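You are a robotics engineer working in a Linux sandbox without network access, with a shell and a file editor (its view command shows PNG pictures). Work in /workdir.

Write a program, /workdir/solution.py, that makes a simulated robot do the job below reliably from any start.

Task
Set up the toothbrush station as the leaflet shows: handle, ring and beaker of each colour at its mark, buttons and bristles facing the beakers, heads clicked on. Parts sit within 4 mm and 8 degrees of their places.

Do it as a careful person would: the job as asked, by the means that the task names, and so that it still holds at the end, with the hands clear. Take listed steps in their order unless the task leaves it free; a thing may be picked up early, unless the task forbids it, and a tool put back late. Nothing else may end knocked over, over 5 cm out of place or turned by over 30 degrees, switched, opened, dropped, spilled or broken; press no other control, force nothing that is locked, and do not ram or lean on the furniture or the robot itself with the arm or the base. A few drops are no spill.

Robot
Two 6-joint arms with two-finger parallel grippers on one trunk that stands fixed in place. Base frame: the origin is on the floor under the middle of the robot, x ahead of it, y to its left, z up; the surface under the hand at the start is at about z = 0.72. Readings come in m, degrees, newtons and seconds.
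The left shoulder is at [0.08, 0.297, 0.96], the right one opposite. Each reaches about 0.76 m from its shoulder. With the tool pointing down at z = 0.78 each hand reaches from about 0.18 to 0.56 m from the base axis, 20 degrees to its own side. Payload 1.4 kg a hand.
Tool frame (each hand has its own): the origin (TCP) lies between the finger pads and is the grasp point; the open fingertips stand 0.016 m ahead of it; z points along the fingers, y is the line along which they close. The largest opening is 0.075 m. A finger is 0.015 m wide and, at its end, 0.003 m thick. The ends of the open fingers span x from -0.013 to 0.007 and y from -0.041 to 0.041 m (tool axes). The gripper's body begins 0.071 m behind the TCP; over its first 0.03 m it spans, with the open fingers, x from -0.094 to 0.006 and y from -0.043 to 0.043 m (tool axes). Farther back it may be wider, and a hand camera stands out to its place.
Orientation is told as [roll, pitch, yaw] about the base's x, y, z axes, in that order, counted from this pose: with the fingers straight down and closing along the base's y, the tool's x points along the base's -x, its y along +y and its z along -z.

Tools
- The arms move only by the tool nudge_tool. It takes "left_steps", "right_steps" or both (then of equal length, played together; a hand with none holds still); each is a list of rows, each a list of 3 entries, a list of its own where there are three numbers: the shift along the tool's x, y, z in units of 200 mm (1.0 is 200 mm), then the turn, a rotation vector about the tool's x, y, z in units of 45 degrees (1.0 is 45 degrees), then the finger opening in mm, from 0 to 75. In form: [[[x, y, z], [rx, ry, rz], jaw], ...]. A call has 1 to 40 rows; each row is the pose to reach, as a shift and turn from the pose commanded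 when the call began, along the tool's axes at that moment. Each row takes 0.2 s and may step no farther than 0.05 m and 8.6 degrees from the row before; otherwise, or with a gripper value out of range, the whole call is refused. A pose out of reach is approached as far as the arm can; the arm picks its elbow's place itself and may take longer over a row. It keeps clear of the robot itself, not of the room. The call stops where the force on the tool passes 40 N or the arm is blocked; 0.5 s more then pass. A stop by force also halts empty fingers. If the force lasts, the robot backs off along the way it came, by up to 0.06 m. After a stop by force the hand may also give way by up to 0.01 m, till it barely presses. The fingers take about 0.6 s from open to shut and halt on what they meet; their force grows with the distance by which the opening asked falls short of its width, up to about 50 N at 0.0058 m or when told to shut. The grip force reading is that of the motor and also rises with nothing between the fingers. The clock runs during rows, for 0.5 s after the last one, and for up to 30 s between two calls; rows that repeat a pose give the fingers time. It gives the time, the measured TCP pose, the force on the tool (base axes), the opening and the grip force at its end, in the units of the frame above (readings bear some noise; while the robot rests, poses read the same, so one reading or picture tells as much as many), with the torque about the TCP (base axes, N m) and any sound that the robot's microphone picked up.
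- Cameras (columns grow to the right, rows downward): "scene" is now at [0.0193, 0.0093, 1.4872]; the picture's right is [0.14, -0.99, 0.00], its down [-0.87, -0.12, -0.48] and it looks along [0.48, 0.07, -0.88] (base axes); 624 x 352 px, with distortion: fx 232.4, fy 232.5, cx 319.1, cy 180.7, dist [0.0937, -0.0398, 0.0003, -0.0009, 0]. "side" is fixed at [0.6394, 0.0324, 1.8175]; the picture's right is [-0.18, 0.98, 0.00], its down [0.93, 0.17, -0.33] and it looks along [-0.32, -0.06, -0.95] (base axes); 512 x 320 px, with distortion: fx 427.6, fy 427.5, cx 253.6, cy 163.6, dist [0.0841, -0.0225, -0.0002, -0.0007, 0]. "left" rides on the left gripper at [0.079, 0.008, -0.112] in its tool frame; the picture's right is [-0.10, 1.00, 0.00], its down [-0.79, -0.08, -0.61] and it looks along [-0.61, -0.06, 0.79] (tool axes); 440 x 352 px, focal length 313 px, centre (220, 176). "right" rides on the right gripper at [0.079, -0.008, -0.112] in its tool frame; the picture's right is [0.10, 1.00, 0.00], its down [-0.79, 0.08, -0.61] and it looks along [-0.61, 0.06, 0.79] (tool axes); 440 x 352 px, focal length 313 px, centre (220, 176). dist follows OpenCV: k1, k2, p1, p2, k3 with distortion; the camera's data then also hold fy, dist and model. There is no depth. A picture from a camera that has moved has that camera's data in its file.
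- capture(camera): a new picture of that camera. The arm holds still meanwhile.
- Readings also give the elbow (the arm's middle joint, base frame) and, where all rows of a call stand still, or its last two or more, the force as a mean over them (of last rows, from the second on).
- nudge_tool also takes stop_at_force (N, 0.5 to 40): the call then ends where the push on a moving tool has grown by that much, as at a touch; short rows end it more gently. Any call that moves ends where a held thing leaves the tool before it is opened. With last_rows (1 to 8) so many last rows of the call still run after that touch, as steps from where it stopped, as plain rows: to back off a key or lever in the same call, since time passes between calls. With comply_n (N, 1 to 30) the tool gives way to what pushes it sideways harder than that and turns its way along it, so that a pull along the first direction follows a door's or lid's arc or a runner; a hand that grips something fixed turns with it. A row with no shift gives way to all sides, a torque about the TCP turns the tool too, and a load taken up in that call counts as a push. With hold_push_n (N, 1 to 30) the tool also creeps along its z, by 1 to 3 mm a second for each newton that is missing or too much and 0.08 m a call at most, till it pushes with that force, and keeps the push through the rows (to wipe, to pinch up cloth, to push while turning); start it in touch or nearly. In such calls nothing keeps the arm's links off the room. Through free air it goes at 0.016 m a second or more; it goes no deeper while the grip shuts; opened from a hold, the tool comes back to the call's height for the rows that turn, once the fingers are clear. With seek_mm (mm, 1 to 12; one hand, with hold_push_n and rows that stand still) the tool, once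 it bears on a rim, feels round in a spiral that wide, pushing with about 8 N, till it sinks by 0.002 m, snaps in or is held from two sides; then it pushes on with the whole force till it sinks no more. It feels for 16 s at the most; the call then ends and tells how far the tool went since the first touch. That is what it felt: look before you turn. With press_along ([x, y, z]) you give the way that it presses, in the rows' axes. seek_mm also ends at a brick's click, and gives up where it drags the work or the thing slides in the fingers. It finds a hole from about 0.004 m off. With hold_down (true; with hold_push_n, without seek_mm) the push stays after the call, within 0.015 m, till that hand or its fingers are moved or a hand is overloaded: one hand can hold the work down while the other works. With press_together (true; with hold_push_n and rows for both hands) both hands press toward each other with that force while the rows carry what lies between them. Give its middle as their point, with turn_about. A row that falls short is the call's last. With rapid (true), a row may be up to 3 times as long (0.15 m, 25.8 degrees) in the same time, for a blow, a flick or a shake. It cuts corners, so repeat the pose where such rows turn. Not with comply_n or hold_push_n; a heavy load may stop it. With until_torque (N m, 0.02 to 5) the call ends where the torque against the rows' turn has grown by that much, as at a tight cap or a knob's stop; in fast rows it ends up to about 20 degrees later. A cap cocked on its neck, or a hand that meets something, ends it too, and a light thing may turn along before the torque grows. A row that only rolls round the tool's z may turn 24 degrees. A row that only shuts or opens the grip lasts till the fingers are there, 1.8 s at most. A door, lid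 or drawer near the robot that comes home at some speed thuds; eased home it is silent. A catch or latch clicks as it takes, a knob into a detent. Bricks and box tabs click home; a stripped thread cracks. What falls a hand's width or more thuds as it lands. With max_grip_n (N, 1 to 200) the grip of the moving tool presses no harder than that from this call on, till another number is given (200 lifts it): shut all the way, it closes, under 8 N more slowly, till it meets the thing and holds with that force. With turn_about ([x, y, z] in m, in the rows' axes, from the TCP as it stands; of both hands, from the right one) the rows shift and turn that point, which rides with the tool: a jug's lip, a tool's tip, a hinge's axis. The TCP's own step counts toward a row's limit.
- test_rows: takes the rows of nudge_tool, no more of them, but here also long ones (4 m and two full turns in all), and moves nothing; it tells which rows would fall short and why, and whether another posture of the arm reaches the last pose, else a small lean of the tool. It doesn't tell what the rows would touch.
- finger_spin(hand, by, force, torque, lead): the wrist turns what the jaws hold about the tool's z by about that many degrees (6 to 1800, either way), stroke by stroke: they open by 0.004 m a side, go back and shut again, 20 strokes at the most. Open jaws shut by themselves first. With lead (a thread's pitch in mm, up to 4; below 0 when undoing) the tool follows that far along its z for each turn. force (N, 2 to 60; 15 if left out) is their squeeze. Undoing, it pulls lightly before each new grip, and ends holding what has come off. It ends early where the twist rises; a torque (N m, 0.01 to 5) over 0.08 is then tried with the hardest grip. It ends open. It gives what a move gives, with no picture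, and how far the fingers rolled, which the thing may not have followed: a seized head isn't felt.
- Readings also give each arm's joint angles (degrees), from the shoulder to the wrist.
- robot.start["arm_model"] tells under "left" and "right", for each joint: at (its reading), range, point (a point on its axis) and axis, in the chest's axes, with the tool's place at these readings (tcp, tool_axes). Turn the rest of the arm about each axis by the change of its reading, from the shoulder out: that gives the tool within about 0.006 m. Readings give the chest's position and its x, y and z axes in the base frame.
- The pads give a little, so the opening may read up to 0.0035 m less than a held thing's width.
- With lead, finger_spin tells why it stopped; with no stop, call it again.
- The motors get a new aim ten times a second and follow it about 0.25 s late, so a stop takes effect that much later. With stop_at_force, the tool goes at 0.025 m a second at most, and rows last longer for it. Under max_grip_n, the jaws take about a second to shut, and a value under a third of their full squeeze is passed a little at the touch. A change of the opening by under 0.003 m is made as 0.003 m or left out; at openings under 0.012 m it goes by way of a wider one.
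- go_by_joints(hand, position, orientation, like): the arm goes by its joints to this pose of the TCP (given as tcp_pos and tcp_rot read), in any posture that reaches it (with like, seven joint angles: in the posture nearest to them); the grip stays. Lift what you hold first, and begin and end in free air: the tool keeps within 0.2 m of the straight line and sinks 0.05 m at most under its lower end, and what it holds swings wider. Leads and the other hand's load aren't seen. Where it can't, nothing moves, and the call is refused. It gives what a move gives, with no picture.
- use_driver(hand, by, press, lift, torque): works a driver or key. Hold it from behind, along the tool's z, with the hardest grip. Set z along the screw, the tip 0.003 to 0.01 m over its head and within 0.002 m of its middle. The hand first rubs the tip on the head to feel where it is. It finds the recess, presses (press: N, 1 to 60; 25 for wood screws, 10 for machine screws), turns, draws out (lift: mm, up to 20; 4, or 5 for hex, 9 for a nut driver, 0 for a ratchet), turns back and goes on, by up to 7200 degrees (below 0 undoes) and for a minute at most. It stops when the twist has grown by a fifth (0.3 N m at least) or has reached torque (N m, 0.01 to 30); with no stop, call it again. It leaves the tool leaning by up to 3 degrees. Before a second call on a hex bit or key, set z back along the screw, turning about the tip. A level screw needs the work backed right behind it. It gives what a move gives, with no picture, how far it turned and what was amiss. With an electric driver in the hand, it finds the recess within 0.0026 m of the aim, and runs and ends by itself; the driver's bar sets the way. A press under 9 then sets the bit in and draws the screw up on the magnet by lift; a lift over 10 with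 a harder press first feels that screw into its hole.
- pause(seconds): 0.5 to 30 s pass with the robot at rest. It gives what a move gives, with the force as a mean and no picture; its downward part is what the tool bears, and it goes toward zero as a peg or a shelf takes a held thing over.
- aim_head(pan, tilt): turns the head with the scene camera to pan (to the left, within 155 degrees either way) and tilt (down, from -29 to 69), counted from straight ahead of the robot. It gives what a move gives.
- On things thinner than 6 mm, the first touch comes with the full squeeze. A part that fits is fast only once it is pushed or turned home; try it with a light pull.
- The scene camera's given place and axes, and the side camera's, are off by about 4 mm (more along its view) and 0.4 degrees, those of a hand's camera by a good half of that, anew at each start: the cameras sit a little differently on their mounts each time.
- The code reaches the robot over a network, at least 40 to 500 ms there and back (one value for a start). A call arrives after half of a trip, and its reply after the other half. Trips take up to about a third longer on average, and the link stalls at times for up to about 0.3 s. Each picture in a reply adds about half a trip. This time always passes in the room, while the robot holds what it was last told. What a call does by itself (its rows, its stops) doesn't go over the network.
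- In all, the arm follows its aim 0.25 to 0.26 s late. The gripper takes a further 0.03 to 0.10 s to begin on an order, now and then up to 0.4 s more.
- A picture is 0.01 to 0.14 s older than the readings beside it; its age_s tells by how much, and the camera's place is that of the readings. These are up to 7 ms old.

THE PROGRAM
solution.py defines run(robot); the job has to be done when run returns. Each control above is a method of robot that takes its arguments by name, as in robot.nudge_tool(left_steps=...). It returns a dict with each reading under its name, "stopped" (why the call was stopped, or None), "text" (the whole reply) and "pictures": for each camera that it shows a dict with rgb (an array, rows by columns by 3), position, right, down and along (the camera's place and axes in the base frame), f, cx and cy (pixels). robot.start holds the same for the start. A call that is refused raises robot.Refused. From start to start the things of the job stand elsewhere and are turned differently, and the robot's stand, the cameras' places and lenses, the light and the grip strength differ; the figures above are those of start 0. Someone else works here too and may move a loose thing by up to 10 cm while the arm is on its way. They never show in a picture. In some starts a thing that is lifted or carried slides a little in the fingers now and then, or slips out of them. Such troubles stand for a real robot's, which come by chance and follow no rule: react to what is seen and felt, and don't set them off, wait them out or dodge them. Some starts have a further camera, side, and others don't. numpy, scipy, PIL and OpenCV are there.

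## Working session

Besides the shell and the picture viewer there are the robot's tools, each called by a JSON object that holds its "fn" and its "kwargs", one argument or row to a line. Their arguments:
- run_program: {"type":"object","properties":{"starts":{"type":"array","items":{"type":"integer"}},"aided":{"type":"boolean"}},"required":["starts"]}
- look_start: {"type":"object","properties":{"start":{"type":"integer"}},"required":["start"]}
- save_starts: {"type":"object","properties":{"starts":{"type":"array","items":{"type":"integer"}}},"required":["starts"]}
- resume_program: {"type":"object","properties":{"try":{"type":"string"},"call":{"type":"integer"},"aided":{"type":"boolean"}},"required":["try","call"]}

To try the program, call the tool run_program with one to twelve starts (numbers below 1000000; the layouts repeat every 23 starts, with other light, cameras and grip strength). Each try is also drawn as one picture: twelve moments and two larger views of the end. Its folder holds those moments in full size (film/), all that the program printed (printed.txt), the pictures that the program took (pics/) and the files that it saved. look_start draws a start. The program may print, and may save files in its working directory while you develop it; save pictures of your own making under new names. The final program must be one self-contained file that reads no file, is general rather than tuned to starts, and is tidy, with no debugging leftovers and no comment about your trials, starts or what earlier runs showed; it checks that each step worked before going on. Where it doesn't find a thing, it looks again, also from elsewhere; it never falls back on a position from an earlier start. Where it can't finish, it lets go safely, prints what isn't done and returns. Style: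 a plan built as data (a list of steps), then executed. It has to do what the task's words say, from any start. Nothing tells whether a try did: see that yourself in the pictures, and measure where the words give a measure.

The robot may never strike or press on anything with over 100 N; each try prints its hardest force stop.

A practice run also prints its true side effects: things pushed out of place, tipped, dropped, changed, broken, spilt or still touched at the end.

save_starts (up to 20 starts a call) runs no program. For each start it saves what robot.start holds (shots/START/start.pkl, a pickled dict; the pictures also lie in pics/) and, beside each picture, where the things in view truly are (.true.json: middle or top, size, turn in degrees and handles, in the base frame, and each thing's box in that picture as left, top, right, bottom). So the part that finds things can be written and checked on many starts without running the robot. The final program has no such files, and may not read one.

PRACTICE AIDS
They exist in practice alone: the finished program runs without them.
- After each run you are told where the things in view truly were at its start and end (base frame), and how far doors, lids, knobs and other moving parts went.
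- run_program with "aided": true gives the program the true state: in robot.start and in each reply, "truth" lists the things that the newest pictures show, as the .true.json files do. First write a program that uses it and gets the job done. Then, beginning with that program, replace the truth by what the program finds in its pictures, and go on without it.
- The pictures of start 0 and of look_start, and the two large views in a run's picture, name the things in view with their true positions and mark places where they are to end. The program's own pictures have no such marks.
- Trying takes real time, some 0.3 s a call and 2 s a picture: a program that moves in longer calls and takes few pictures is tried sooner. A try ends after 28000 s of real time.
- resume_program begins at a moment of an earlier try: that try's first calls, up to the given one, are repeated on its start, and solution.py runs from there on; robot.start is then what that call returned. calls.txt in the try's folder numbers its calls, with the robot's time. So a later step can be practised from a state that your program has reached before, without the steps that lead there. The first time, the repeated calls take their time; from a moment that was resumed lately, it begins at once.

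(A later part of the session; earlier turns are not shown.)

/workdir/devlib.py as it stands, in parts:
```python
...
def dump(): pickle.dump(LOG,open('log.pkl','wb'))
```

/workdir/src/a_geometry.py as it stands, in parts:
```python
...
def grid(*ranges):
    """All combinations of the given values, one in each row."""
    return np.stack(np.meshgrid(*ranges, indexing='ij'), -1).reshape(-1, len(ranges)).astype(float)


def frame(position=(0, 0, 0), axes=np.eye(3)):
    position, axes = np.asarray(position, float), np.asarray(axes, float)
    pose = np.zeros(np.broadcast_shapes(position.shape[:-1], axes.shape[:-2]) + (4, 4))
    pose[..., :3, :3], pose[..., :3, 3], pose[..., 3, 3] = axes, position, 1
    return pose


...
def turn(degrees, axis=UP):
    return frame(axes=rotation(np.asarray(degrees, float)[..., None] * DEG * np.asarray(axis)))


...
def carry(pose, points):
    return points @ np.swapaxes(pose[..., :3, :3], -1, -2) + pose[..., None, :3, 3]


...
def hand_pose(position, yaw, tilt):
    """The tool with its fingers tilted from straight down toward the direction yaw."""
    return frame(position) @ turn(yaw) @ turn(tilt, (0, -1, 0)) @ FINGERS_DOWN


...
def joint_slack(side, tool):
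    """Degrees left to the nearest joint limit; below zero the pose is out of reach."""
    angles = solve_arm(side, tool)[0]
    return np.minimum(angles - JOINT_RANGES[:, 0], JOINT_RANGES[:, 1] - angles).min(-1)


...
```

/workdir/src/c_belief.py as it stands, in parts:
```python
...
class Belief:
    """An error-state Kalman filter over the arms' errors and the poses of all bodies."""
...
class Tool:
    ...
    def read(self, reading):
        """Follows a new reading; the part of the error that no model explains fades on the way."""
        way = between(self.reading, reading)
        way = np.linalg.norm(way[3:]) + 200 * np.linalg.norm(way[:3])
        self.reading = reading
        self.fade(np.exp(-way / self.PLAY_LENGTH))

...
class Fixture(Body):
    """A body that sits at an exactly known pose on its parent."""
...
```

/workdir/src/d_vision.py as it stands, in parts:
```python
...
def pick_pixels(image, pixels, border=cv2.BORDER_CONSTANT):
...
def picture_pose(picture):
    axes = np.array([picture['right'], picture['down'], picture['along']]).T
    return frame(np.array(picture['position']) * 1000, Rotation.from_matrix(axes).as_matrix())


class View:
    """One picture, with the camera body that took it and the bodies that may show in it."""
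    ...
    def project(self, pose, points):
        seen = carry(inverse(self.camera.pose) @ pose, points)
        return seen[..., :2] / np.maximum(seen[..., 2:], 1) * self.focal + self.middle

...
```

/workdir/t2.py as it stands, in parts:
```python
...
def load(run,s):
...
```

```bash
cd /workdir; cat src/e_arm.py src/f_cell.py
```

```text
# ---------------------------------------------------------------------------- arms

OPEN = 75.
JOINT_FRICTION = np.array([.2, .3, -.28, .18, .24, .22]) * DEG
DITHER = (2.5, -2.2, 1.9, -1.6, 1.3, -1., .7, -.4, 0., 0.)
LINK_RADIUS = 42.


class Trouble(Exception):
    """Something did not go as planned."""


def line(start, end, pace):
    """Poses after start up to end, pace mm apart at the most."""
    way = between(start, end)
    count = int(max(np.linalg.norm(way[3:]) / pace, np.linalg.norm(way[:3]) / (pace * .2 * DEG))) + 1
    return list(start @ motion(np.outer(np.arange(1, count + 1) / count, way)))


def link_points(side, tool):
    """Points along the upper arm, the forearm and the wrist."""
    joints = solve_arm(side, tool)[1]
    shares = np.linspace(0, 1, 7)[:, None]
    return np.concatenate([joints[..., k:k + 1, :] * (1 - shares) + joints[..., k + 1:k + 2, :] * shares
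                           for k in (1, 2, 3)], -2)


class Arm:
    """One arm with its gripper and camera. Poses given to it are true poses in the room."""

    def __init__(self, cell, name):
        self.cell, self.name, self.side = cell, name, 1 if name == 'left' else -1
        self.mount, start = camera_mount(self.side), cell.robot.start
        self.bias = np.zeros(3)
        self.command = self.reading_in(start)
        self.tool = Tool(cell.belief, self.side, self.command)
        self.camera = Body(cell.belief, self.tool, self.mount, sigmas(.25, .25, 1.4, 3.))
        self.fingers = [Fixture(cell.belief, self.tool, np.eye(4), finger_shape(side), 'finger')
                        for side in (1, -1)]
        self.palm = Fixture(cell.belief, self.tool, np.eye(4), palm_shape(self.side), 'palm')
        self.white, self.balanced = np.array([205., 202., 195.]), False
        self.trim, self.jaw, self.held = np.zeros(6), OPEN, None
        self.take(start)

    @property
    def pose(self):
        return self.tool.pose

    @property
    def other(self):
        return self.cell.arms[self.cell.arms[0] is self]

    def reading_in(self, reply):
        axes = Rotation.from_euler('xyz', reply[f'{self.name}_tcp_rot'], degrees=True).as_matrix()
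        return frame(np.array(reply[f'{self.name}_tcp_pos']) * 1000 + self.bias, axes) @ FINGERS_DOWN

    def take(self, reply):
        self.tool.read(self.reading_in(reply))
        self.width = reply[f'{self.name}_width'] * 1000
        self.force = np.array(reply[f'{self.name}_contact_force'])
        for finger, side in zip(self.fingers, (1, -1)):
            finger.local = shift(0, side * self.width / 2)

    def capture(self):
        picture = self.cell.robot.capture(camera=self.name)['pictures'][self.name]
        reading = picture_pose(picture) @ inverse(self.mount)
        self.bias += .3 * np.clip(reading[:3, 3] - self.tool.reading[:3, 3], -1, 1)
        self.tool.read(reading)
        return View(picture, self.camera, self.white, self.cell.bodies())

    # -- moving

    def follow(self, commands, jaw=None, **options):
        """Runs through commanded poses, one row each; gives the reply of the last call."""
        self.jaw = self.jaw if jaw is None else float(np.clip(jaw, 0, OPEN))
        for first in range(0, len(commands), 40):
            ways = [between(self.command, pose) for pose in commands[first:first + 40]]
            rows = [[(way[3:] / 200).tolist(), (way[:3] / DEG / 45).tolist(), self.jaw] for way in ways]
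            reply = self.cell.call('nudge_tool', **{f'{self.name}_steps': rows}, **options)
            self.command = commands[first + len(rows) - 1]
            if reply['stopped']:
                self.command = self.tool.reading @ motion(self.trim)
                break
        return reply

    def command_for(self, pose):
        return self.tool.reading_for(pose) @ motion(self.trim)

    def move(self, *poses, pace=10., jaw=None, **options):
        """Goes along straight lines through the poses, coming to rest at each."""
        commands = [self.command]
        for pose in poses:
            legs = line(commands[-1], self.command_for(pose), pace)
            ease = line(([commands[-1]] + legs)[-2], legs[-1], pace / 2.5)
            commands += legs[:-1] + ease + [legs[-1]]
        return self.follow(commands[1:], jaw, **options)

    def shaken(self, command, sizes):
        """The command with all joints turned by so many times their friction's dead band."""
        _, points, axes = solve_arm(self.side, command)
        angles = np.outer(sizes, JOINT_FRICTION)
        joints = frame(points, rotation(axes * angles[..., None])) @ frame(-points)
        for joint in reversed(range(6)):
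            command = joints[:, joint] @ command
        return list(command)

    def settle(self, pose, tolerance=1., tries=2):
        """Comes to rest at a nearby pose; a fading dither takes the joints' friction out."""
        for _ in range(tries):
            command = self.command_for(pose)
            self.follow(line(self.command, command, 8) + self.shaken(command, DITHER))
            miss = between(self.pose, pose)
            self.trim += miss * np.clip(np.linalg.norm(miss[3:]) / 2, .5, .9)
            if np.linalg.norm(miss[3:]) < tolerance:
                break

    def set_jaw(self, jaw, **options):
        self.follow([self.command], jaw, **options)

    # -- keeping clear

    def clearance(self, poses, jaw, ignore=(), load=None):
        """For each pose, the gap between the hand (with a load: shape, pose in the hand) and the room."""
        shapes = [(self.palm.shape, np.eye(4))] + [(finger.shape, shift(0, side * jaw / 2))
                                                   for finger, side in zip(self.fingers, (1, -1))]
        shapes += [load] if load else []
        own = (self.palm, *self.fingers, self.held, *ignore)
        cloud = np.concatenate([carry(body.pose, body.shape.cloud)
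                                for body in self.cell.bodies() if body not in own])
        links, other_links = link_points(self.side, poses), link_points(-self.side, self.other.pose)
        other_hand = carry(self.other.pose, self.other.palm.shape.cloud[::12])
        gaps = np.minimum.reduce([
            cdist(links.reshape(-1, 3), points).reshape(len(poses), -1).min(1) - radius
            for points, radius in ((other_links, 2 * LINK_RADIUS + 15), (other_hand, LINK_RADIUS + 15))])
        gaps = np.minimum(gaps, 60.)
        for shape, local in shapes:
            placed = poses @ local
            gaps = np.minimum(gaps, carry(placed, shape.corners)[..., 2].min(1) - self.cell.floor)
            for k, back in enumerate(inverse(placed)):
                points, joints = carry(back, cloud), carry(back, other_links)
                points = points[((points > shape.low - gaps[k]) & (points < shape.high + gaps[k])).all(1)]
                for solid in shape.solids:
                    gaps[k] = min(gaps[k], solid.distance(points).min(initial=np.inf),
                                  solid.distance(joints).min() - LINK_RADIUS - 15)
        return gaps

    def slack(self, poses):
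        return joint_slack(self.side, self.tool.reading_for(poses))

    def route(self, goal, jaw):
        """The poses to pass on the clearest way to the goal, and by how much it lacks room."""
        start, load = self.pose, (self.held.shape, self.held.local) if self.held else None
        end_gaps = self.clearance(np.array([start, goal]), jaw, load=load)
        inward = unit((SHOULDER * [1, self.side, 0] - goal[:3, 3] - start[:3, 3] +
                       SHOULDER * [1, self.side, 0]) * [1, 1, 0])
        best = None, np.inf
        for height, pull in itertools.product((0, 850, 890, 930, 970, 1010, 1060), (0, 60)):
            raised = [frame(inward * pull + UP * max(0, height - pose[2, 3])) @ pose
                      for pose in (start, goal)]
            stops = [pose for pose, end in zip(raised, (start, goal)) if not np.allclose(pose, end)]
            stops.append(goal)
            poses = np.array([pose for a, b in zip([start] + stops, stops) for pose in line(a, b, 16)])
            if self.slack(poses)[1:].min(initial=9) < min(0, self.slack(start)):
                continue
            wanted = np.minimum.reduce([
                np.minimum(gap + .2 * np.linalg.norm(poses[:, :3, 3] - end[:3, 3], axis=1) - 3, 25)
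                for gap, end in zip(end_gaps, (start, goal))])
            lack = (wanted - self.clearance(poses, jaw, load=load)).max()
            if lack < best[1]:
                best = stops, lack
            if lack <= 0:
                break
        return best

    def travel(self, goal, jaw=None):
        """Goes to a pose in free air, around everything that is known."""
        widest = self.width if self.held else max(self.width, self.jaw if jaw is None else jaw)
        stops, lack = self.route(goal, widest)
        if lack > 8:
            self.other.park()
            stops, lack = self.route(goal, widest)
        if lack > 15:
            raise Trouble(f'the {self.name} hand has no clear way')
        self.move(*stops, pace=22 if self.held else 32, jaw=jaw)
        if np.linalg.norm(between(self.pose, goal)[3:]) > 20:
            self.command = self.tool.reading
            raise Trouble(f'the {self.name} hand fell short of its goal')

    def park(self):
        goal = hand_pose((330, 400 * self.side, 1030), 10 * self.side, 25)
        if self.held:
            goal = frame(goal[:3, 3], self.pose[:3, :3])
        if np.linalg.norm(self.pose[:3, 3] - goal[:3, 3]) > 30:
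            self.move(*(self.route(goal, self.width)[0] or [goal]), pace=32)

    def viewpoints(self, target, distances, bearings, elevations, dip=12.):
        """Hand poses whose camera has the target dip degrees off its axis, clear of the fingers."""
        distance, bearing, elevation = grid(distances, bearings, elevations).T
        poses = hand_pose((0, 0, 0), bearing, 52.4 - elevation + dip)
        sight = (turn(bearing) @ turn(elevation, (0, 1, 0)))[:, :3, 0]
        poses[:, :3, 3] = target - distance[:, None] * sight - poses[:, :3, :3] @ self.mount[:3, 3]
        return poses[self.slack(poses) > 6]


# ---------------------------------------------------------------------------- the work cell

SEARCH_X, SEARCH_Y = (180, 720), (-620, 620)
MAP_CELL = 5.
STANDING = sigmas(.7, 25, 10, 2.5)


class Part(Body):
    """A part of the station; it is known once it has been found in a picture."""

    def __init__(self, cell, kind, colour, shape):
        name = f'{colour} {kind}'.strip()
        super().__init__(cell.belief, None, np.eye(4), STANDING, shape, name)
        self.kind, self.colour = kind, colour
        self.known, self.placed, self.rack = False, False, None
        self.has_front = kind in ('base', 'handle', 'head')


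class Cell:
    """The robot and what it knows of the table."""

    def __init__(self, robot):
        self.robot, self.belief, self.floor = robot, Belief(), TABLE + 5
        self.arms = [Arm(self, 'left'), Arm(self, 'right')]
        self.base = Part(self, 'base', '', base_shape())
        self.parts = [Part(self, kind, colour, shape(colour)) for kind, colours, shape in (
            ('handle', BRUSH_COLOURS, handle_shape), ('ring', BRUSH_COLOURS, ring_shape),
            ('head', BRUSH_COLOURS, lambda _: head_shape()),
            ('dispenser', ('mint', 'orange'), dispenser_shape),
            ('timer', ('sand',), lambda _: timer_shape()),
            ('beaker', BRUSH_COLOURS, beaker_shape)) for colour in colours]
        self.racks = []
        self.map_axes = [np.arange(*span, MAP_CELL) for span in (SEARCH_X, SEARCH_Y)]
        self.bare = np.zeros([len(axis) for axis in self.map_axes], bool)

    def part(self, kind, colour):
        return next(part for part in self.parts if (part.kind, part.colour) == (kind, colour))

    def bodies(self):
        grippers = [body for arm in self.arms for body in (arm.palm, *arm.fingers)]
        return [part for part in (self.base, *self.parts) if part.known] + self.racks + grippers

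    def call(self, control, **arguments):
        reply = getattr(self.robot, control)(**arguments)
        for arm in self.arms:
            arm.take(reply)
        return reply

    # -- looking

    def fit(self, view, body, extra):
        doubt = body.doubt(view.camera) + extra
        distance = np.linalg.norm(body.pose[:3, 3] - view.camera.pose[:3, 3])
        wide = np.sqrt(np.trace(doubt[3:, 3:])) * view.focal / distance > 2.5
        fit = view.track(body, view.search(body, doubt) if wide else np.zeros(6), doubt)
        fit.surprise = fit.small @ np.linalg.solve(doubt, fit.small)
        return fit

    def observe(self, view, body, moved=None):
        """Measures a body in a picture: True if seen, False if missing, None if out of sight.

        moved holds the deviations and the pivot of a motion that may have happened unnoticed.
        """
        fit = self.fit(view, body, np.diag(sigmas(.3, .3, .4, .4) ** 2))
        if moved and (fit.share < .85 or fit.surprise > 12):
            spread = adjoint(frame(moved[1])) * moved[0]
            loose = self.fit(view, body, spread @ spread.T)
            if loose.count >= 12 and loose.share > .6 and (
                    loose.share > fit.share + .1 or fit.surprise > 20 and loose.share > fit.share - .03):
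                body.loosen(*moved)
                fit = loose
        if fit.count < 12:
            return None
        if fit.share < .5 or fit.surprise > 40:
            return False
        self.belief.fuse(body.against(view.camera), fit.information, fit.pull)
        return True

    def leeway(self, part):
        """The deviations and the pivot of what may happen to a part between two looks."""
        if isinstance(part.parent, Tool):
            return sigmas(5, 4, 3, 5), inverse(part.local)[:3, 3]
        if part is self.base:
            return sigmas(.1, 4, 8, .2), (0, 0, 0)
        return (sigmas(1.5, 4, 1, 3) if part.placed else sigmas(1, 12, 6, 2)), (0, 0, 0)

    def look(self, arm, *parts):
        """Takes a picture and measures the base and the parts; tells for each if it was seen."""
        view = arm.capture()
        seen = {}
        for part in dict.fromkeys((self.base, *parts)):
            if part.known:
                seen[part] = self.observe(view, part, self.leeway(part))
        if seen.get(self.base) and not arm.balanced:
            white = view.white_of(self.base)
            if white is not None:
                arm.white, arm.balanced = arm.white * white, True
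        self.view = view
        return seen

    def detect(self, view, part, stances):
        """Searches a whole picture for a part in the given stances (poses at the origin)."""
        places = frame(np.c_[grid(*[axis[::1 + (part is self.base)] for axis in self.map_axes]),
                             np.zeros(self.bare[::1 + (part is self.base), ::1 + (part is self.base)].size)])
        places = places[view.within(view.project(shift(z=TABLE + part.shape.centre[2]),
                                                 places[:, :3, 3]), 0)]
        poses = (places[:, None] @ stances).reshape(-1, 4, 4)
        deviations = sigmas(.1, 6, 8, .5) if part is self.base else STANDING
        best = 0, None
        for pose in view.sightings(part, poses, 4) if len(poses) else ():
            part.restart(None, pose, deviations)
            fit = self.fit(view, part, 0)
            pose = pose @ motion(fit.small)
            agreement = view.scores(part, pose, pose[None])[0]
            if fit.count >= 12 and fit.share > .6 and agreement > .4 and fit.share + agreement > best[0]:
                best = fit.share + agreement, pose
        if best[0]:
            part.restart(None, best[1], deviations)
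            part.known = bool(self.observe(view, part))
            view.bodies, view.maps = self.bodies(), {}
        return part.known

    def chart(self, view, margin):
        """Notes where the picture shows bare table."""
        size = 2 * margin + 1
        wood = cv2.erode(np.uint8(likeness(view.rgb, 'wood') > .4), np.ones((size, size), np.uint8))
        points = grid(*self.map_axes, (TABLE,))
        ahead = carry(inverse(view.camera.pose), points)[:, 2] > 50
        shown = pick_pixels(np.float32(wood), view.project(np.eye(4), points)) > .9
        self.bare |= (shown & ahead).reshape(self.bare.shape)

    # -- the first survey

    def overview(self):
        """Finds the base roughly with the head's camera, and charts the table."""
        picture = self.robot.capture(camera='scene')['pictures']['scene']
        eye = Fixture(self.belief, None, picture_pose(picture))
        view = View(picture, eye, np.array([205., 202., 195.]), [])
        poses = frame(grid(self.map_axes[0][::2], np.arange(-300, 300, 10), (TABLE,)))
        poses = (poses[:, None] @ turn(np.arange(0, 360, 8))).reshape(-1, 4, 4)
        for pose in view.sightings(self.base, poses, 1):
            self.base.restart(None, pose, sigmas(.1, 5, 8, .5))
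            pose = pose @ motion(view.search(self.base, self.base.doubt(None)))
            self.base.restart(None, upright(pose), sigmas(.1, 3, 7, .5))
            self.base.known = True
            white = view.white_of(self.base)
            view.rgb /= np.float32(1 if white is None else white)
            self.chart(view, 1)
        return view
```

View /workdir/start0/pics/000_scene.png

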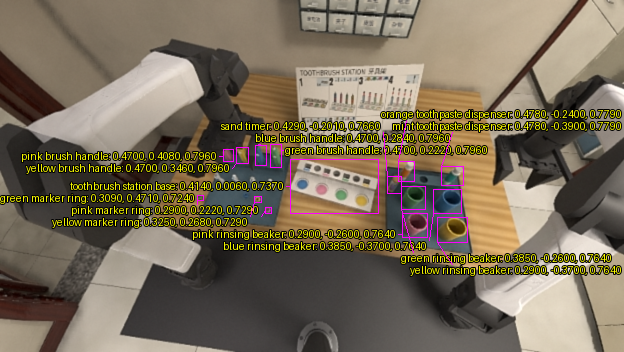

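```bash
cd /workdir; cat dev.py t4.py view.py; cat solution.py | head -60; ls runs; python3 -c "
import json
t=json.load(open('shots/0/pics/000_scene.true.json'))
print(json.dumps(t)[:3000])"
```

```text
import pickle,glob,sys
exec(''.join(open(f).read() for f in sorted(glob.glob('/workdir/src/[a-d]_*.py'))))
from view import grid as tiles
np.set_printoptions(precision=2,suppress=True,linewidth=190)
def tool_of(r,h): return frame(np.array(r[h+'_tcp_pos'])*1000,Rotation.from_euler('xyz',r[h+'_tcp_rot'],degrees=True).as_matrix())@FINGERS_DOWN
def mount(side):
    along=unit(np.array([-.6088,-.060*side,.791])); right=unit(np.array([-.098*side,.9952,0])); 
    return frame([79.5,7.8*side,-112],Rotation.from_matrix(np.array([right,np.cross(along,right),along]).T).as_matrix())
def overlay(view,bodies,s=3,box=None,edges=True):
    im=cv2.resize(np.uint8(np.clip(view.rgb*215,0,255))[...,::-1],None,fx=s,fy=s,interpolation=cv2.INTER_CUBIC)
    for b in bodies:
        P,N,S,px,o=view.outline(b,b.pose)
        if not len(P): continue
        e,sure=view.find_edges(S,px,o,2.5)
        for p,q,w in zip(px,e,sure):
            c=np.int32((p+.5)*s); im[c[1]-1:c[1]+1,c[0]-1:c[0]+1]=(0,0,255) if w<.3 or np.linalg.norm(p-q)>1 else (0,255,0)
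    im=im[::-1,::-1]
    if box: im=im[box[1]*s:box[3]*s,box[0]*s:box[2]*s]
    return np.ascontiguousarray(im)
SH={'base':base_shape(),'head':head_shape(),'sand timer':timer_shape()}
def shape_for(n):
    c=n.split()[0]
    if 'base' in n: return base_shape()
    if 'handle' in n: return handle_shape(c)
    if 'ring' in n: return ring_shape(c)
    if 'beaker' in n: return beaker_shape(c)
    if 'dispenser' in n: return dispenser_shape(c)
    if 'timer' in n: return timer_shape()
    if 'head' in n: return head_shape()
def true_pose(t): return frame([t['centre'][0]*1e3,t['centre'][1]*1e3,t['foot_top_z'][0]*1e3])@turn(t['yaw'])
class Rig:
    def __init__(s,start):
        s.b=Belief(); s.tool={}; s.cam={}; s.fix={}; s.things={}; s.white={}
        for side,h in((1,'left'),(-1,'right')):
            t=s.tool[h]=Tool(s.b,side,tool_of(start,h)); s.cam[h]=Body(s.b,t,mount(side),np.r_[[.35*DEG]*3,2.,2.,3.])
            s.fix[h]=[Fixture(t,finger_shape(1)),Fixture(t,finger_shape(-1)),Fixture(t,palm_shape(side))]; s.white[h]=np.array([215.,215,215])
    def add(s,n,pose,dev): s.things[n]=Body(s.b,None,pose,dev,shape_for(n),n); return s.things[n]
    def view(s,e):
        h=e['h']
        for g in s.tool:
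            s.tool[g].read(picture_pose(e['pic'])@inverse(mount(s.tool[g].side)) if g==h else tool_of(e['r'],g)); w=e['r'][g+'_width']*500
            s.fix[g][0].local=shift(0,w); s.fix[g][1].local=shift(0,-w)
        return View(e['pic'],s.cam[h],s.white[h],list(s.things.values())+s.fix['left']+s.fix['right'])
    def observe(s,v,b,verbose=True):
        D=b.doubt(v.camera)+np.diag(sigmas(.2,.2,.3,.3)**2)
        c=carry(b.pose,b.shape.centre[None]); dist=np.linalg.norm(c-v.camera.pose[:3,3])
        px=np.sqrt(np.linalg.eigvalsh(D[3:,3:])[-1])*v.focal/dist
        g=v.search(b,D) if px>1.5 else np.zeros(6)
        f=v.track(b,g,D); chi=f.small@np.linalg.solve(D,f.small)
        if verbose: print(f'  {b.name[:22]:22} px {px:.1f} n {f.count} share {f.share:.2f} chi {chi:.1f}',f.small*np.r_[[57.3]*3,1,1,1])
        if f.share>.45 and f.count>15: s.b.fuse(b.against(v.camera),f.information,f.pull)
        return f
from scipy.spatial import cKDTree
class Loose:
    def __init__(s,pose,shape): s.pose,s.shape=pose,shape
class Still:
    def __init__(s,pose,parent=None): s.pose,s.parent=pose,parent
def freeze(v,b):
    import copy
    w=copy.copy(v); w.camera=Still(v.camera.pose.copy()); w.bodies=[Loose(o.pose.copy(),o.shape) for o in v.bodies if o is not b]; w.maps={}
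    return w,Loose(b.pose.copy(),b.shape),b.name
def fitdims(items,build,D,free,iters=6,loose=sigmas(1,2,1.5,1.5),sig=1.5,dil=.15):
    D=dict(D)
    for it in range(iters):
        A=np.eye(len(free))/sig**2; g=np.zeros(len(free)); cache={}; shares=[]; rms=[]
        for v,b,name in items:
            if name not in cache: cache[name]=[build(name,D)]+[build(name,{**D,k:D[k]+.05}) for k in free]
            shapes=cache[name]; b.shape=shapes[0]
            f=v.track(b,np.zeros(6),np.diag(loose**2)); shares.append(f.share)
            if f.count<15: continue
            b.pose=b.pose@motion(f.small)
            P,N,S,px,o=v.outline(b,b.pose,2.); e,sure=v.find_edges(S,px,o,2.5 if it<3 else 2.); r=dot(e-px,o)
            idx=np.array([shapes[0].solids.index(s) for s in S]); res=[]
            for sh in shapes:
                Pc,Nc,Sc=v.contour(Loose(b.pose,sh),b.pose,.5); ic=np.array([sh.solids.index(s) for s in Sc]); pc=v.project(b.pose,Pc)
                oc=unit((Nc@(inverse(v.camera.pose)@b.pose)[:3,:3].T)[:,:2])
                _,j=cKDTree(np.c_[pc,ic*1e3,oc*3]).query(np.c_[px,idx*1e3,o*3]); res.append(dot(pc[j]-px,oc[j]))
            JD=np.clip((np.array(res[1:])-res[0]).T/.05,-6,6)
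            rel=inverse(v.camera.pose)@b.pose; gain=v.focal/carry(rel,P)[:,2]/np.linalg.norm((N@rel[:3,:3].T)[:,:2],axis=1)
            J=np.c_[gain[:,None]*np.c_[np.cross(P,N),N],np.ones(len(P))]; w=sure/(1+(r/(1.2 if it<3 else .6))**2)/.5**2
            H=np.linalg.inv(J.T@(J*w[:,None])+np.diag(1/np.r_[loose,dil]**2)); B=J.T@(JD*w[:,None])
            A+=JD.T@(JD*w[:,None])-B.T@H@B; g+=JD.T@(w*r)-B.T@H@(J.T@(w*r)); rms.append(np.median(abs(r[sure>.3])))
        d=np.linalg.solve(A,g)
        for k,x in zip(free,d): D[k]+=x
    sd=np.sqrt(np.diag(np.linalg.inv(A)))
    print(' '.join(f'{k}={D[k]:.2f}±{s:.2f}' for k,s in zip(free,sd)),'| share',np.round(np.mean(shares),2),'med',np.round(np.mean(rms),2),len(items))
    return D
def balance(v,b):
    pts=grid(np.linspace(-140,140,29),(-57,6,57),(0,)); pts[:,2]=np.where(pts[:,1]>18,34,16)
    px=v.project(b.pose,pts); ok=v.within(px); pc,ow,_=v.cast(px[ok],b,b.pose)
    c=pick_pixels(v.rgb,px[ok][np.array([o is b and p.colour=='white' for p,o in zip(pc,ow)],bool)])
    return np.median(c,0) if len(c)>8 else None
import pickle,glob,json,time
exec(''.join(open(f).read() for f in sorted(glob.glob('/workdir/src/[a-f]_*.py'))))
from view import grid as tiles
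np.set_printoptions(precision=2,suppress=True,linewidth=190)
ims=[]
for s in range(23):
    class R:
        start=pickle.load(open(f'shots/{s}/start.pkl','rb'))
        def capture(self,camera): return self.start
    T={t['name']:t for c in('scene','side','left','right') for t in json.load(open(f'shots/{s}/pics/000_{c}.true.json'))['things']}['toothbrush station base']
    c=Cell(R()); t=time.time(); v=c.overview()
    out=[s,c.base.known,c.base.pose[:2,3]-np.array(T['centre'][:2])*1e3,round(wrap(heading(c.base.pose)-T['yaw']),1),round(time.time()-t,1)]
    for a in c.arms:
        w=a.capture(); out.append([(round(f.share,2),f.count) for f in [c.fit(w,f,np.diag(sigmas(.3,.3,.4,.4)**2)) for f in a.fingers]])
    print(*out); ims.append(cv2.cvtColor(np.uint8(c.bare[::-1,::-1])*255,cv2.COLOR_GRAY2BGR))
cv2.imwrite('v/a.png',tiles([np.pad(i,((1,1),(1,1),(0,0)),constant_values=128) for i in ims],4))
import sys, cv2, numpy as np
def up(p, s=3, box=None):
    im=cv2.imread(p)
    if box: im=im[box[1]:box[3],box[0]:box[2]]
    return cv2.resize(im,None,fx=s,fy=s,interpolation=cv2.INTER_CUBIC)
def grid(ims, n):
    h=max(i.shape[0] for i in ims); w=max(i.shape[1] for i in ims)
    rows=(len(ims)+n-1)//n
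    G=np.zeros((rows*h,n*w,3),np.uint8)
    for k,i in enumerate(ims):
        G[k//n*h:k//n*h+i.shape[0],k%n*w:k%n*w+i.shape[1]]=i
    return G
if __name__=='__main__':
    # out n scale files...
    out,n,s=sys.argv[1],int(sys.argv[2]),float(sys.argv[3])
    ims=[]
    for f in sys.argv[4:]:
        box=None
        if ':' in f:
            f,b=f.split(':'); box=[int(x) for x in b.split(',')]
        i=up(f,s,box); cv2.putText(i,f.split('/')[-1][:-4],(3,14),0,.5,(0,255,255),1); ims.append(i)
    cv2.imwrite(out,grid(ims,n))
"""Sets up the toothbrush station with two soft arms.

The arms' readings are several degrees and millimetres off, so the program keeps one Kalman
filter over the arms' errors and the poses of all parts, and feeds it with the outlines that the
two hand cameras see. One hand carries a part while the other watches it from the side.

Lengths are in mm. Poses are 4 x 4 matrices. A small motion is a rotation vector (radians)
followed by a shift. A part's frame has its origin at its foot, z up and -y to its front.
"""
import itertools

import cv2
import numpy as np
from scipy.spatial import ConvexHull
from scipy.spatial.transform import Rotation

TABLE = 720.
DEG = np.pi / 180
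UP = np.array([0., 0., 1.])


# ---------------------------------------------------------------------------- geometry

def unit(vectors):
    return vectors / (np.linalg.norm(vectors, axis=-1, keepdims=True) + 1e-12)


def dot(a, b):
    return (a * b).sum(-1)


def wrap(degrees):
    return (degrees + 180) % 360 - 180


def ramp(value, low, high):
    return np.clip((value - low) / (high - low), 0, 1)


def grid(*ranges):
    """All combinations of the given values, one in each row."""
    return np.stack(np.meshgrid(*ranges, indexing='ij'), -1).reshape(-1, len(ranges)).astype(float)


def frame(position=(0, 0, 0), axes=np.eye(3)):
    position, axes = np.asarray(position, float), np.asarray(axes, float)
    pose = np.zeros(np.broadcast_shapes(position.shape[:-1], axes.shape[:-2]) + (4, 4))
    pose[..., :3, :3], pose[..., :3, 3], pose[..., 3, 3] = axes, position, 1
    return pose


def shift(x=0., y=0., z=0.):
    return frame(np.stack(np.broadcast_arrays(x, y, z), -1))


def rotation(vectors):
    vectors = np.asarray(vectors, float)
    matrices = Rotation.from_rotvec(vectors.reshape(-1, 3)).as_matrix()
    return matrices.reshape(vectors.shape[:-1] + (3, 3))

002_start1
004_start1
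005_start1
006_start1
007_start0
007_start10
008_start0
008_start1
009_start16
009_start18
010_start18
{"time_s": 0.0, "things": [{"name": "toothbrush station base", "centre": [0.414, 0.006, 0.737], "size": [0.296, 0.124, 0.034], "yaw": -100.0, "tilt": 0, "foot_top_z": [0.72, 0.754], "box": [290, 159, 378, 213]}, {"name": "blue brush handle", "centre": [0.47, 0.284, 0.796], "size": [0.024, 0.02, 0.143], "yaw": -90.0, "tilt": 0, "foot_top_z": [0.725, 0.868], "box": [255, 145, 266, 165]}, {"name": "blue marker ring", "centre": [0.336, 0.312, 0.729], "size": [0.019, 0.019, 0.008], "yaw": 57.0, "tilt": 0, "foot_top_z": [0.725, 0.733]}, {"name": "pink brush handle", "centre": [0.47, 0.408, 0.796], "size": [0.024, 0.02, 0.143], "yaw": -90.0, "tilt": 0, "foot_top_z": [0.725, 0.868], "box": [223, 149, 233, 161]}, {"name": "pink marker ring", "centre": [0.29, 0.222, 0.729], "size": [0.019, 0.019, 0.008], "yaw": -90.0, "tilt": 0, "foot_top_z": [0.725, 0.733], "box": [265, 207, 271, 213]}, {"name": "green brush handle", "centre": [0.47, 0.222, 0.796], "size": [0.024, 0.02, 0.143], "yaw": -90.0, "tilt": 0, "foot_top_z": [0.725, 0.868], "box": [270, 144, 281, 167]}, {"name": "green marker ring", "centre": [0.309, 0.471, 0.724], "size": [0.019, 0.019, 0.008], "yaw": -50.0, "tilt": 0, "foot_top_z": [0.72, 0.728], "box": [197, 195, 203, 200]}, {"name": "yellow brush handle", "centre": [0.47, 0.346, 0.796], "size": [0.024, 0.02, 0.143], "yaw": -90.0, "tilt": 0, "foot_top_z": [0.725, 0.868], "box": [236, 147, 248, 163]}, {"name": "yellow marker ring", "centre": [0.325, 0.268, 0.729], "size": [0.019, 0.019, 0.008], "yaw": 18.0, "tilt": 0, "foot_top_z": [0.725, 0.733], "box": [254, 196, 261, 202]}, {"name": "blue rinsing beaker", "centre": [0.385, -0.37, 0.764], "size": [0.055, 0.052, 0.078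], "yaw": -90.0, "tilt": 0, "foot_top_z": [0.725, 0.803], "box": [433, 189, 461, 213]}, {"name": "pink rinsing beaker", "centre": [0.29, -0.26, 0.764], "size": [0.055, 0.052, 0.078], "yaw": -90.0, "tilt": 0, "foot_top_z": [0.725, 0.803], "box": [402, 213, 427, 237]}, {"name": "green rinsing beaker", "centre": [0.385, -0.26, 0.764], "size": [0.055, 0.052, 0.078], "yaw": -90.0, "tilt": 0, "foot_top_z": [0.725, 0.803], "box": [401, 186, 425, 209]}, {"name": "yellow rinsing beaker", "centre": [0.29, -0.37, 0.764], "size": [0.055, 0.052, 0.078], "yaw": -90.0, "tilt": 0, "foot_top_z": [0.725, 0.803], "box": [437, 217, 467, 242]}, {"name": "mint toothpaste dispenser", "centre": [0.478, -0.39, 0.779], "size": [0.026, 0.026, 0.108], "yaw": -90.0, "tilt": 0, "foot_top_z": [0.725, 0.833], "box": [441, 166, 463, 185]}, {"name": "sand timer", "centre": [0.429, -0.201, 0.766], "size": [0.026, 0.026, 0.082], "yaw": -154.0, "tilt": 0, "foot_top_z": [0.725, 0.807], "box": [387, 176, 401, 193]}, {"name": "orange toothpaste dispenser", "centre": [0.478, -0.24, 0.779], "size": [0.026, 0.026, 0.108], "yaw": -90.0, "tilt": 0, "foot_top_z": [0.725, 0.833], "box": [398, 161, 414, 181]}]}
```

```bash
cd /workdir; cat > t5.py <<'E'
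import pickle,glob,json,time
exec(''.join(open(f).read() for f in sorted(glob.glob('/workdir/src/[a-f]_*.py'))))
from view import grid as tiles
np.set_printoptions(precision=2,suppress=True,linewidth=190)
ims=[]
for s in (5,6,7,8,9,12,13,17):
    st=pickle.load(open(f'shots/{s}/start.pkl','rb'))
    T={t['name']:t for c in('scene','side','left','right') for t in json.load(open(f'shots/{s}/pics/000_{c}.true.json'))['things']}['toothbrush station base']
    pic=st['pictures']['scene']; b=Belief(); eye=Fixture(b,None,picture_pose(pic)); v=View(pic,eye,np.array([205., 202., 195.]),[])
    P=frame([T['centre'][0]*1e3,T['centre'][1]*1e3,720])@turn(T['yaw'])
    c=np.int32(v.project(P,np.array([[0,0,20.]]))[0])
    im=np.uint8(np.clip(v.rgb*205,0,255))[...,::-1]
    ims.append(cv2.resize(im[c[1]-40:c[1]+40,c[0]-55:c[0]+55],None,fx=3,fy=3,interpolation=cv2.INTER_CUBIC))
    px=v.project(P,np.array([[MARK_X[k],RECESS_Y,SEAT_Z] for k in BRUSH_COLOURS]))
    rgb=pick_pixels(v.rgb,px); hsv=cv2.cvtColor(rgb[None],cv2.COLOR_RGB2HSV)[0]
    print(s,T['centre'][:2],T['yaw'],hsv.ravel())
cv2.imwrite('v/a.png',tiles(ims,4))
E
python3 t5.py
```

```text
5 [0.541, 0.042] -87.0 [209.66   0.48   0.62 350.07   0.38   0.99 120.06   0.3    0.81  40.56   0.65   0.36]
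6 [0.483, -0.061] 75.0 [158.54   0.03   0.26 354.52   0.3    0.65 125.03   0.35   0.84  47.     0.65   0.99]
7 [0.522, 0.01] 94.0 [ 58.39   0.05   0.19 346.81   0.01   0.21 133.9    0.36   0.86  47.9    0.65   1.02]
8 [0.514, 0.111] -91.0 [203.53   0.34   0.59 359.     0.36   0.85  35.01   0.1    0.31  35.53   0.14   0.21]
9 [0.505, 0.104] -100.0 [207.72   0.52   0.59 349.86   0.38   0.8   66.78   0.06   0.24  16.3    0.08   0.2 ]
12 [0.545, 0.096] -103.0 [210.03   0.58   0.78 335.93   0.3    0.96 200.9    0.07   0.35 187.65   0.04   0.23]
13 [0.549, -0.004] -91.0 [207.47   0.52   0.92 341.37   0.27   1.18 188.59   0.01   0.29  51.96   0.03   0.22]
17 [0.516, -0.024] 4.0 [211.08   0.6    1.   325.33   0.27   0.99 147.4    0.38   0.86  51.36   0.58   1.02]
```

View /workdir/v/a.png

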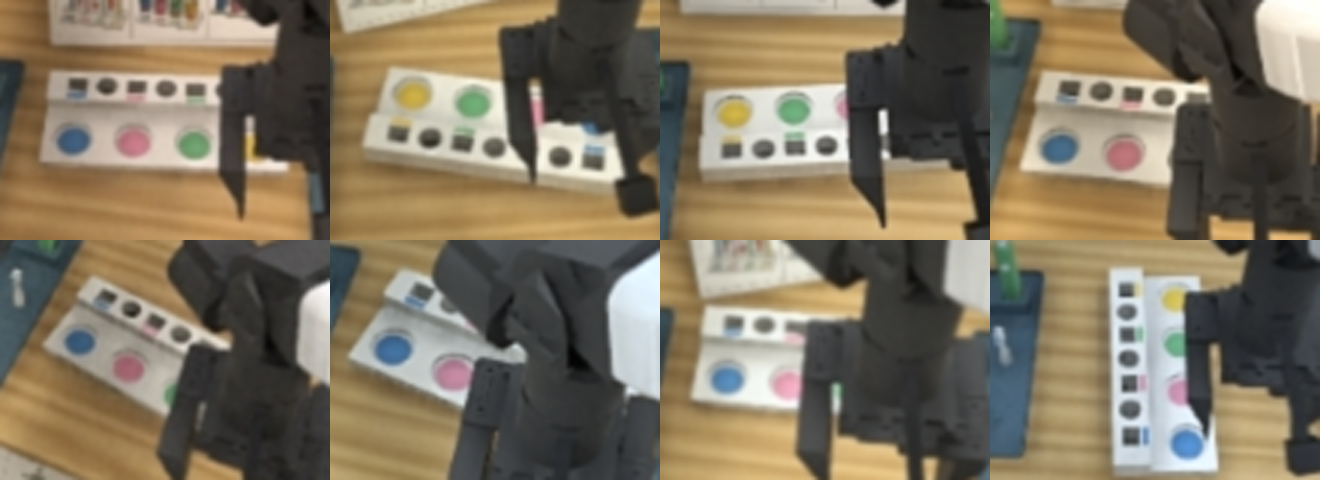

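```bash
cd /workdir; cat > t6.py <<'E'
import pickle,glob,json,time
exec(''.join(open(f).read() for f in sorted(glob.glob('/workdir/src/[a-b]_*.py'))))
np.set_printoptions(precision=0,suppress=True,linewidth=190)
L={}
for s in range(23):
    T={t['name']:t for c in('scene','side','left','right') for t in json.load(open(f'shots/{s}/pics/000_{c}.true.json'))['things']} if len(glob.glob(f'shots/{s}/pics/000_side.true.json')) else {t['name']:t for c in('scene','left','right') for t in json.load(open(f'shots/{s}/pics/000_{c}.true.json'))['things']}
    L[s]=T
    g=lambda k:np.array([t['centre'][:2]+[t['yaw']/1e3] for n,t in T.items() if k in n])*1e3
    H,D,B,R,b=g('handle'),g('dispenser'),g('beaker'),g('ring'),g('base')[0]
    print(s,'base',b,'H x',H[:,0].mean().round(),'y',np.sort(H[:,1]),'yaw',set(H[:,2].round()),'D',D[:,1],'t',g('timer').ravel(),'R',R[:,:2].ravel())
pickle.dump(L,open('layouts.pkl','wb'))
E
python3 t6.py
```

```text
0 base [ 414.    6. -100.] H x 470.0 y [222. 284. 346. 408.] yaw {np.float64(-90.0)} D [-390. -240.] t [ 429. -201. -154.] R [336. 312. 290. 222. 309. 471. 325. 268.]
1 base [ 380.   -3. -121.] H x 465.0 y [221. 283. 345. 407.] yaw {np.float64(-88.0)} D [-385. -236.] t [ 479. -310.  -86.] R [246. 348. 276. 236. 306. 377. 326. 269.]
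2 base [360. -54. -42.] H x 470.0 y [172. 234. 296. 358.] yaw {np.float64(-90.0)} D [-440. -290.] t [ 478. -365.  -90.] R [336. 330. 277. 197. 311. 377. 340. 268.]
3 base [532.  45.  61.] H x 620.0 y [272. 334. 396. 458.] yaw {np.float64(-90.0)} D [-341. -192.] t [ 621. -267.  -92.] R [400. 420. 483. 262. 491. 450. 411. 328.]
4 base [ 410. -101. -139.] H x 520.0 y [122. 184. 246. 308.] yaw {np.float64(-90.0)} D [-490. -340.] t [ 528. -415.  -90.] R [312. 245. 320. 125. 316. 309. 358. 158.]
5 base [541.  42. -87.] H x 570.0 y [272. 334. 396. 458.] yaw {np.float64(-90.0)} D [-336. -186.] t [ 574. -261.  -88.] R [438. 372. 416. 263. 367. 466. 364. 315.]
6 base [483. -61.  75.] H x 564.0 y [175. 237. 299. 361.] yaw {np.float64(-92.0)} D [-442. -292.] t [ 566. -367.  -90.] R [365. 325. 364. 195. 349. 393. 416. 251.]
7 base [522.  10.  94.] H x 570.0 y [222. 284. 346. 408.] yaw {np.float64(-90.0)} D [-388. -238.] t [ 568. -313.  -90.] R [435. 332. 360. 242. 355. 396. 347. 305.]
8 base [514. 111. -91.] H x 620.0 y [322. 384. 446. 508.] yaw {np.float64(-90.0)} D [-286. -136.] t [ 623. -211.  -87.] R [486. 467. 440. 322. 484. 503. 424. 362.]
9 base [ 505.  104. -100.] H x 620.0 y [322. 384. 446. 508.] yaw {np.float64(-90.0)} D [-290. -140.] t [ 628. -215.  -90.] R [440. 446. 402. 349. 483. 485. 468. 401.]
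10 base [438. 100. -80.] H x 520.0 y [322. 384. 446. 508.] yaw {np.float64(-90.0)} D [-290. -140.] t [ 528. -215.  -90.] R [328. 454. 297. 357. 313. 521. 382. 431.]
11 base [ 379.   76. -173.] H x 470.0 y [312. 374. 436. 498.] yaw {np.float64(-90.0)} D [-288. -138.] t [ 471. -213.  -90.] R [255. 443. 284. 348. 248. 512. 331. 396.]
12 base [ 545.   96. -103.] H x 620.0 y [322. 384. 446. 508.] yaw {np.float64(-90.0)} D [-290. -140.] t [ 628. -215.  -90.] R [417. 423. 432. 340. 447. 477. 461. 402.]
13 base [549.  -4. -91.] H x 570.0 y [222. 284. 346. 408.] yaw {np.float64(-90.0)} D [-390. -240.] t [ 578. -315.  -90.] R [431. 372. 390. 222. 428. 421. 437. 241.]
14 base [402.  55. -83.] H x 470.0 y [272. 334. 396. 458.] yaw {np.float64(-90.0)} D [-340. -190.] t [ 437. -152.    4.] R [331. 482.]
15 base [513. -54. -79.] H x 570.0 y [172. 234. 296. 358.] yaw {np.float64(-90.0)} D [-442. -292.] t [ 605. -356.  -27.] R [388. 333. 351. 197. 423. 375. 424. 261.]
16 base [484.  -4. -86.] H x 520.0 y [222. 284. 346. 408.] yaw {np.float64(-90.0)} D [-390. -240.] t [ 528. -315.  -90.] R [298. 354. 318. 244. 340. 408. 366. 261.]
17 base [516. -24.   4.] H x 618.0 y [176. 238. 300. 362.] yaw {np.float64(-90.0)} D [-440. -290.] t [ 661. -353.   47.] R [477. 294. 424. 204. 460. 357. 429. 248.]
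18 base [438. -55. -90.] H x 470.0 y [172. 234. 296. 358.] yaw {np.float64(-90.0)} D [-440. -290.] t [ 478. -365.  -90.] R [225. 268. 335. 190. 250. 322. 262. 231.]
19 base [423.  49. -71.] H x 520.0 y [272. 334. 396. 458.] yaw {np.float64(-90.0)} D [-340. -190.] t [ 528. -265.  -90.] R [299. 401. 298. 311. 316. 494. 367. 372.]
20 base [466.  10. -97.] H x 570.0 y [222. 284. 346. 408.] yaw {np.float64(-90.0)} D [-390. -240.] t [ 578. -315.  -90.] R [355. 360. 389. 239. 410. 375. 423. 300.]
21 base [ 465.   -1. -109.] H x 570.0 y [222. 284. 346. 408.] yaw {np.float64(-90.0)} D [-390. -240.] t [ 578. -315.  -90.] R [353. 325. 390. 222. 441. 418. 428. 285.]
22 base [492. -54. 118.] H x 558.0 y [173. 235. 297. 359.] yaw {np.float64(-88.0)} D [-440. -290.] t [ 578. -365.  -90.] R [416. 265. 344. 163. 410. 376. 355. 240.]
```

```bash
cd /workdir; cat > t7.py <<'E'
import pickle,glob,json,time
exec(''.join(open(f).read() for f in sorted(glob.glob('/workdir/src/[a-b]_*.py'))))
np.set_printoptions(precision=0,suppress=True,linewidth=190)
def sl(side,B,xs,y,zs,yaws,tilt):
    out=[]
    for x in xs:
        best=-99
        for g in yaws:
            best=np.maximum(best,np.min([joint_slack(side,B@hand_pose((x,y,z),90+g,tilt)) for z in zs],0))
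        out.append(best)
    return np.min(out,0)
for hx in (470,570,620):
  for y0 in (-100,-50,0,50,100):
    if hx==620 and y0==-100: y0=-75
    g=grid(np.arange(300,560,10),np.arange(-60,61,10)+y0,np.arange(-130,-49,5))
    B=frame(np.c_[g[:,:2],np.full(len(g),720)])@turn(g[:,2])
    C=carry(B,box((-148,148),(-62,62),(0,)))
    ok=(abs(C[...,1]-y0).max(1)<176)&(C[...,0].min(1)>hx-250)
    B,g=B[ok],g[ok]
    ends=(-111,111)
    S=np.array([sl(1,B,ends,40,(72,110),(0,),42),sl(1,B,ends,40,(132,165),(-30,-15,0,15,30),40),sl(1,B,ends,40,(160,190),(0,),42),
       sl(-1,B,(-74,74),40,(95,125),(-10,0,10),66),sl(-1,B,ends,-28,(60,90),(-40,-20,0,20,40),35)])
    k=S.min(0).argmax()
    picks=[[joint_slack(1,hand_pose((hx,y0+y,z),0,t)).round() for y,z in ((222,787),(222,830),(408,787))] for t in (30,42,55)]
    print(hx,y0,'best',g[k],S[:,k],'| straight',(lambda m:(g[m][S[:,m].min(0).argmax()],S[:,m][:,S[:,m].min(0).argmax()]))(g[:,2]==-90),'pick',np.array(picks).min(1))
E
python3 t7.py
```

```text
470 -100 best [ 380.  -90. -115.] [36. 37. 23. 20. 36.] | straight (array([300., -80., -90.]), array([ 23.,  42., -10.,  15.,  27.])) pick [56. 43. 31.]
470 -50 best [370. -30. -95.] [42. 50. 30. 30. 40.] | straight (array([350., -30., -90.]), array([39., 50., 28., 25., 37.])) pick [57. 44. 33.]
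470 0 best [380.  20. -85.] [40. 49. 39. 36. 46.] | straight (array([410.,  20., -90.]), array([43., 54., 37., 35., 48.])) pick [58. 45. 34.]
470 50 best [410.  60. -80.] [41. 49. 41. 41. 53.] | straight (array([450.,  50., -90.]), array([46., 51., 37., 36., 38.])) pick [56. 43. 32.]
470 100 best [430.  90. -75.] [41. 49. 41. 46. 41.] | straight (array([420.,  80., -90.]), array([45., 53., 46., 32., 33.])) pick [56. 43. 31.]
570 -100 best [ 480.  -80. -130.] [32. 20. 18. 16. 37.] | straight (array([390., -80., -90.]), array([-20.,  16., -38.,  29.,  42.])) pick [47. 60. 56.]
570 -50 best [ 440.  -40. -110.] [38. 37. 25. 25. 46.] | straight (array([390., -30., -90.]), array([31., 42., 14., 32., 42.])) pick [54. 64. 57.]
570 0 best [410.  20. -90.] [43. 54. 37. 35. 48.] | straight (array([410.,  20., -90.]), array([43., 54., 37., 35., 48.])) pick [59. 66. 58.]
570 50 best [410.  60. -80.] [41. 49. 41. 41. 53.] | straight (array([450.,  50., -90.]), array([46., 51., 37., 36., 38.])) pick [53. 62. 56.]
570 100 best [430.  90. -75.] [41. 49. 41. 46. 41.] | straight (array([420.,  80., -90.]), array([45., 53., 46., 32., 33.])) pick [45. 58. 53.]
620 -75 best [ 510.  -65. -125.] [ 21.   0. -10.  20.  23.] | straight (array([440., -55., -90.]), array([-23.,   6., -40.,  37.,  49.])) pick [26. 51. 60.]
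620 -50 best [ 500.  -40. -120.] [31. 21. 16. 21. 23.] | straight (array([440., -30., -90.]), array([  9.,  25., -22.,  40.,  48.])) pick [30. 55. 62.]
620 0 best [450.  20. -95.] [42. 45. 30. 34. 45.] | straight (array([440.,  20., -90.]), array([39., 45., 26., 37., 52.])) pick [36. 59. 64.]
620 50 best [450.  50. -90.] [46. 51. 37. 36. 38.] | straight (array([450.,  50., -90.]), array([46., 51., 37., 36., 38.])) pick [29. 53. 59.]
620 100 best [450.  80. -85.] [45. 56. 42. 39. 29.] | straight (array([440.,  80., -90.]), array([47., 57., 47., 34., 26.])) pick [15. 45. 55.]
```

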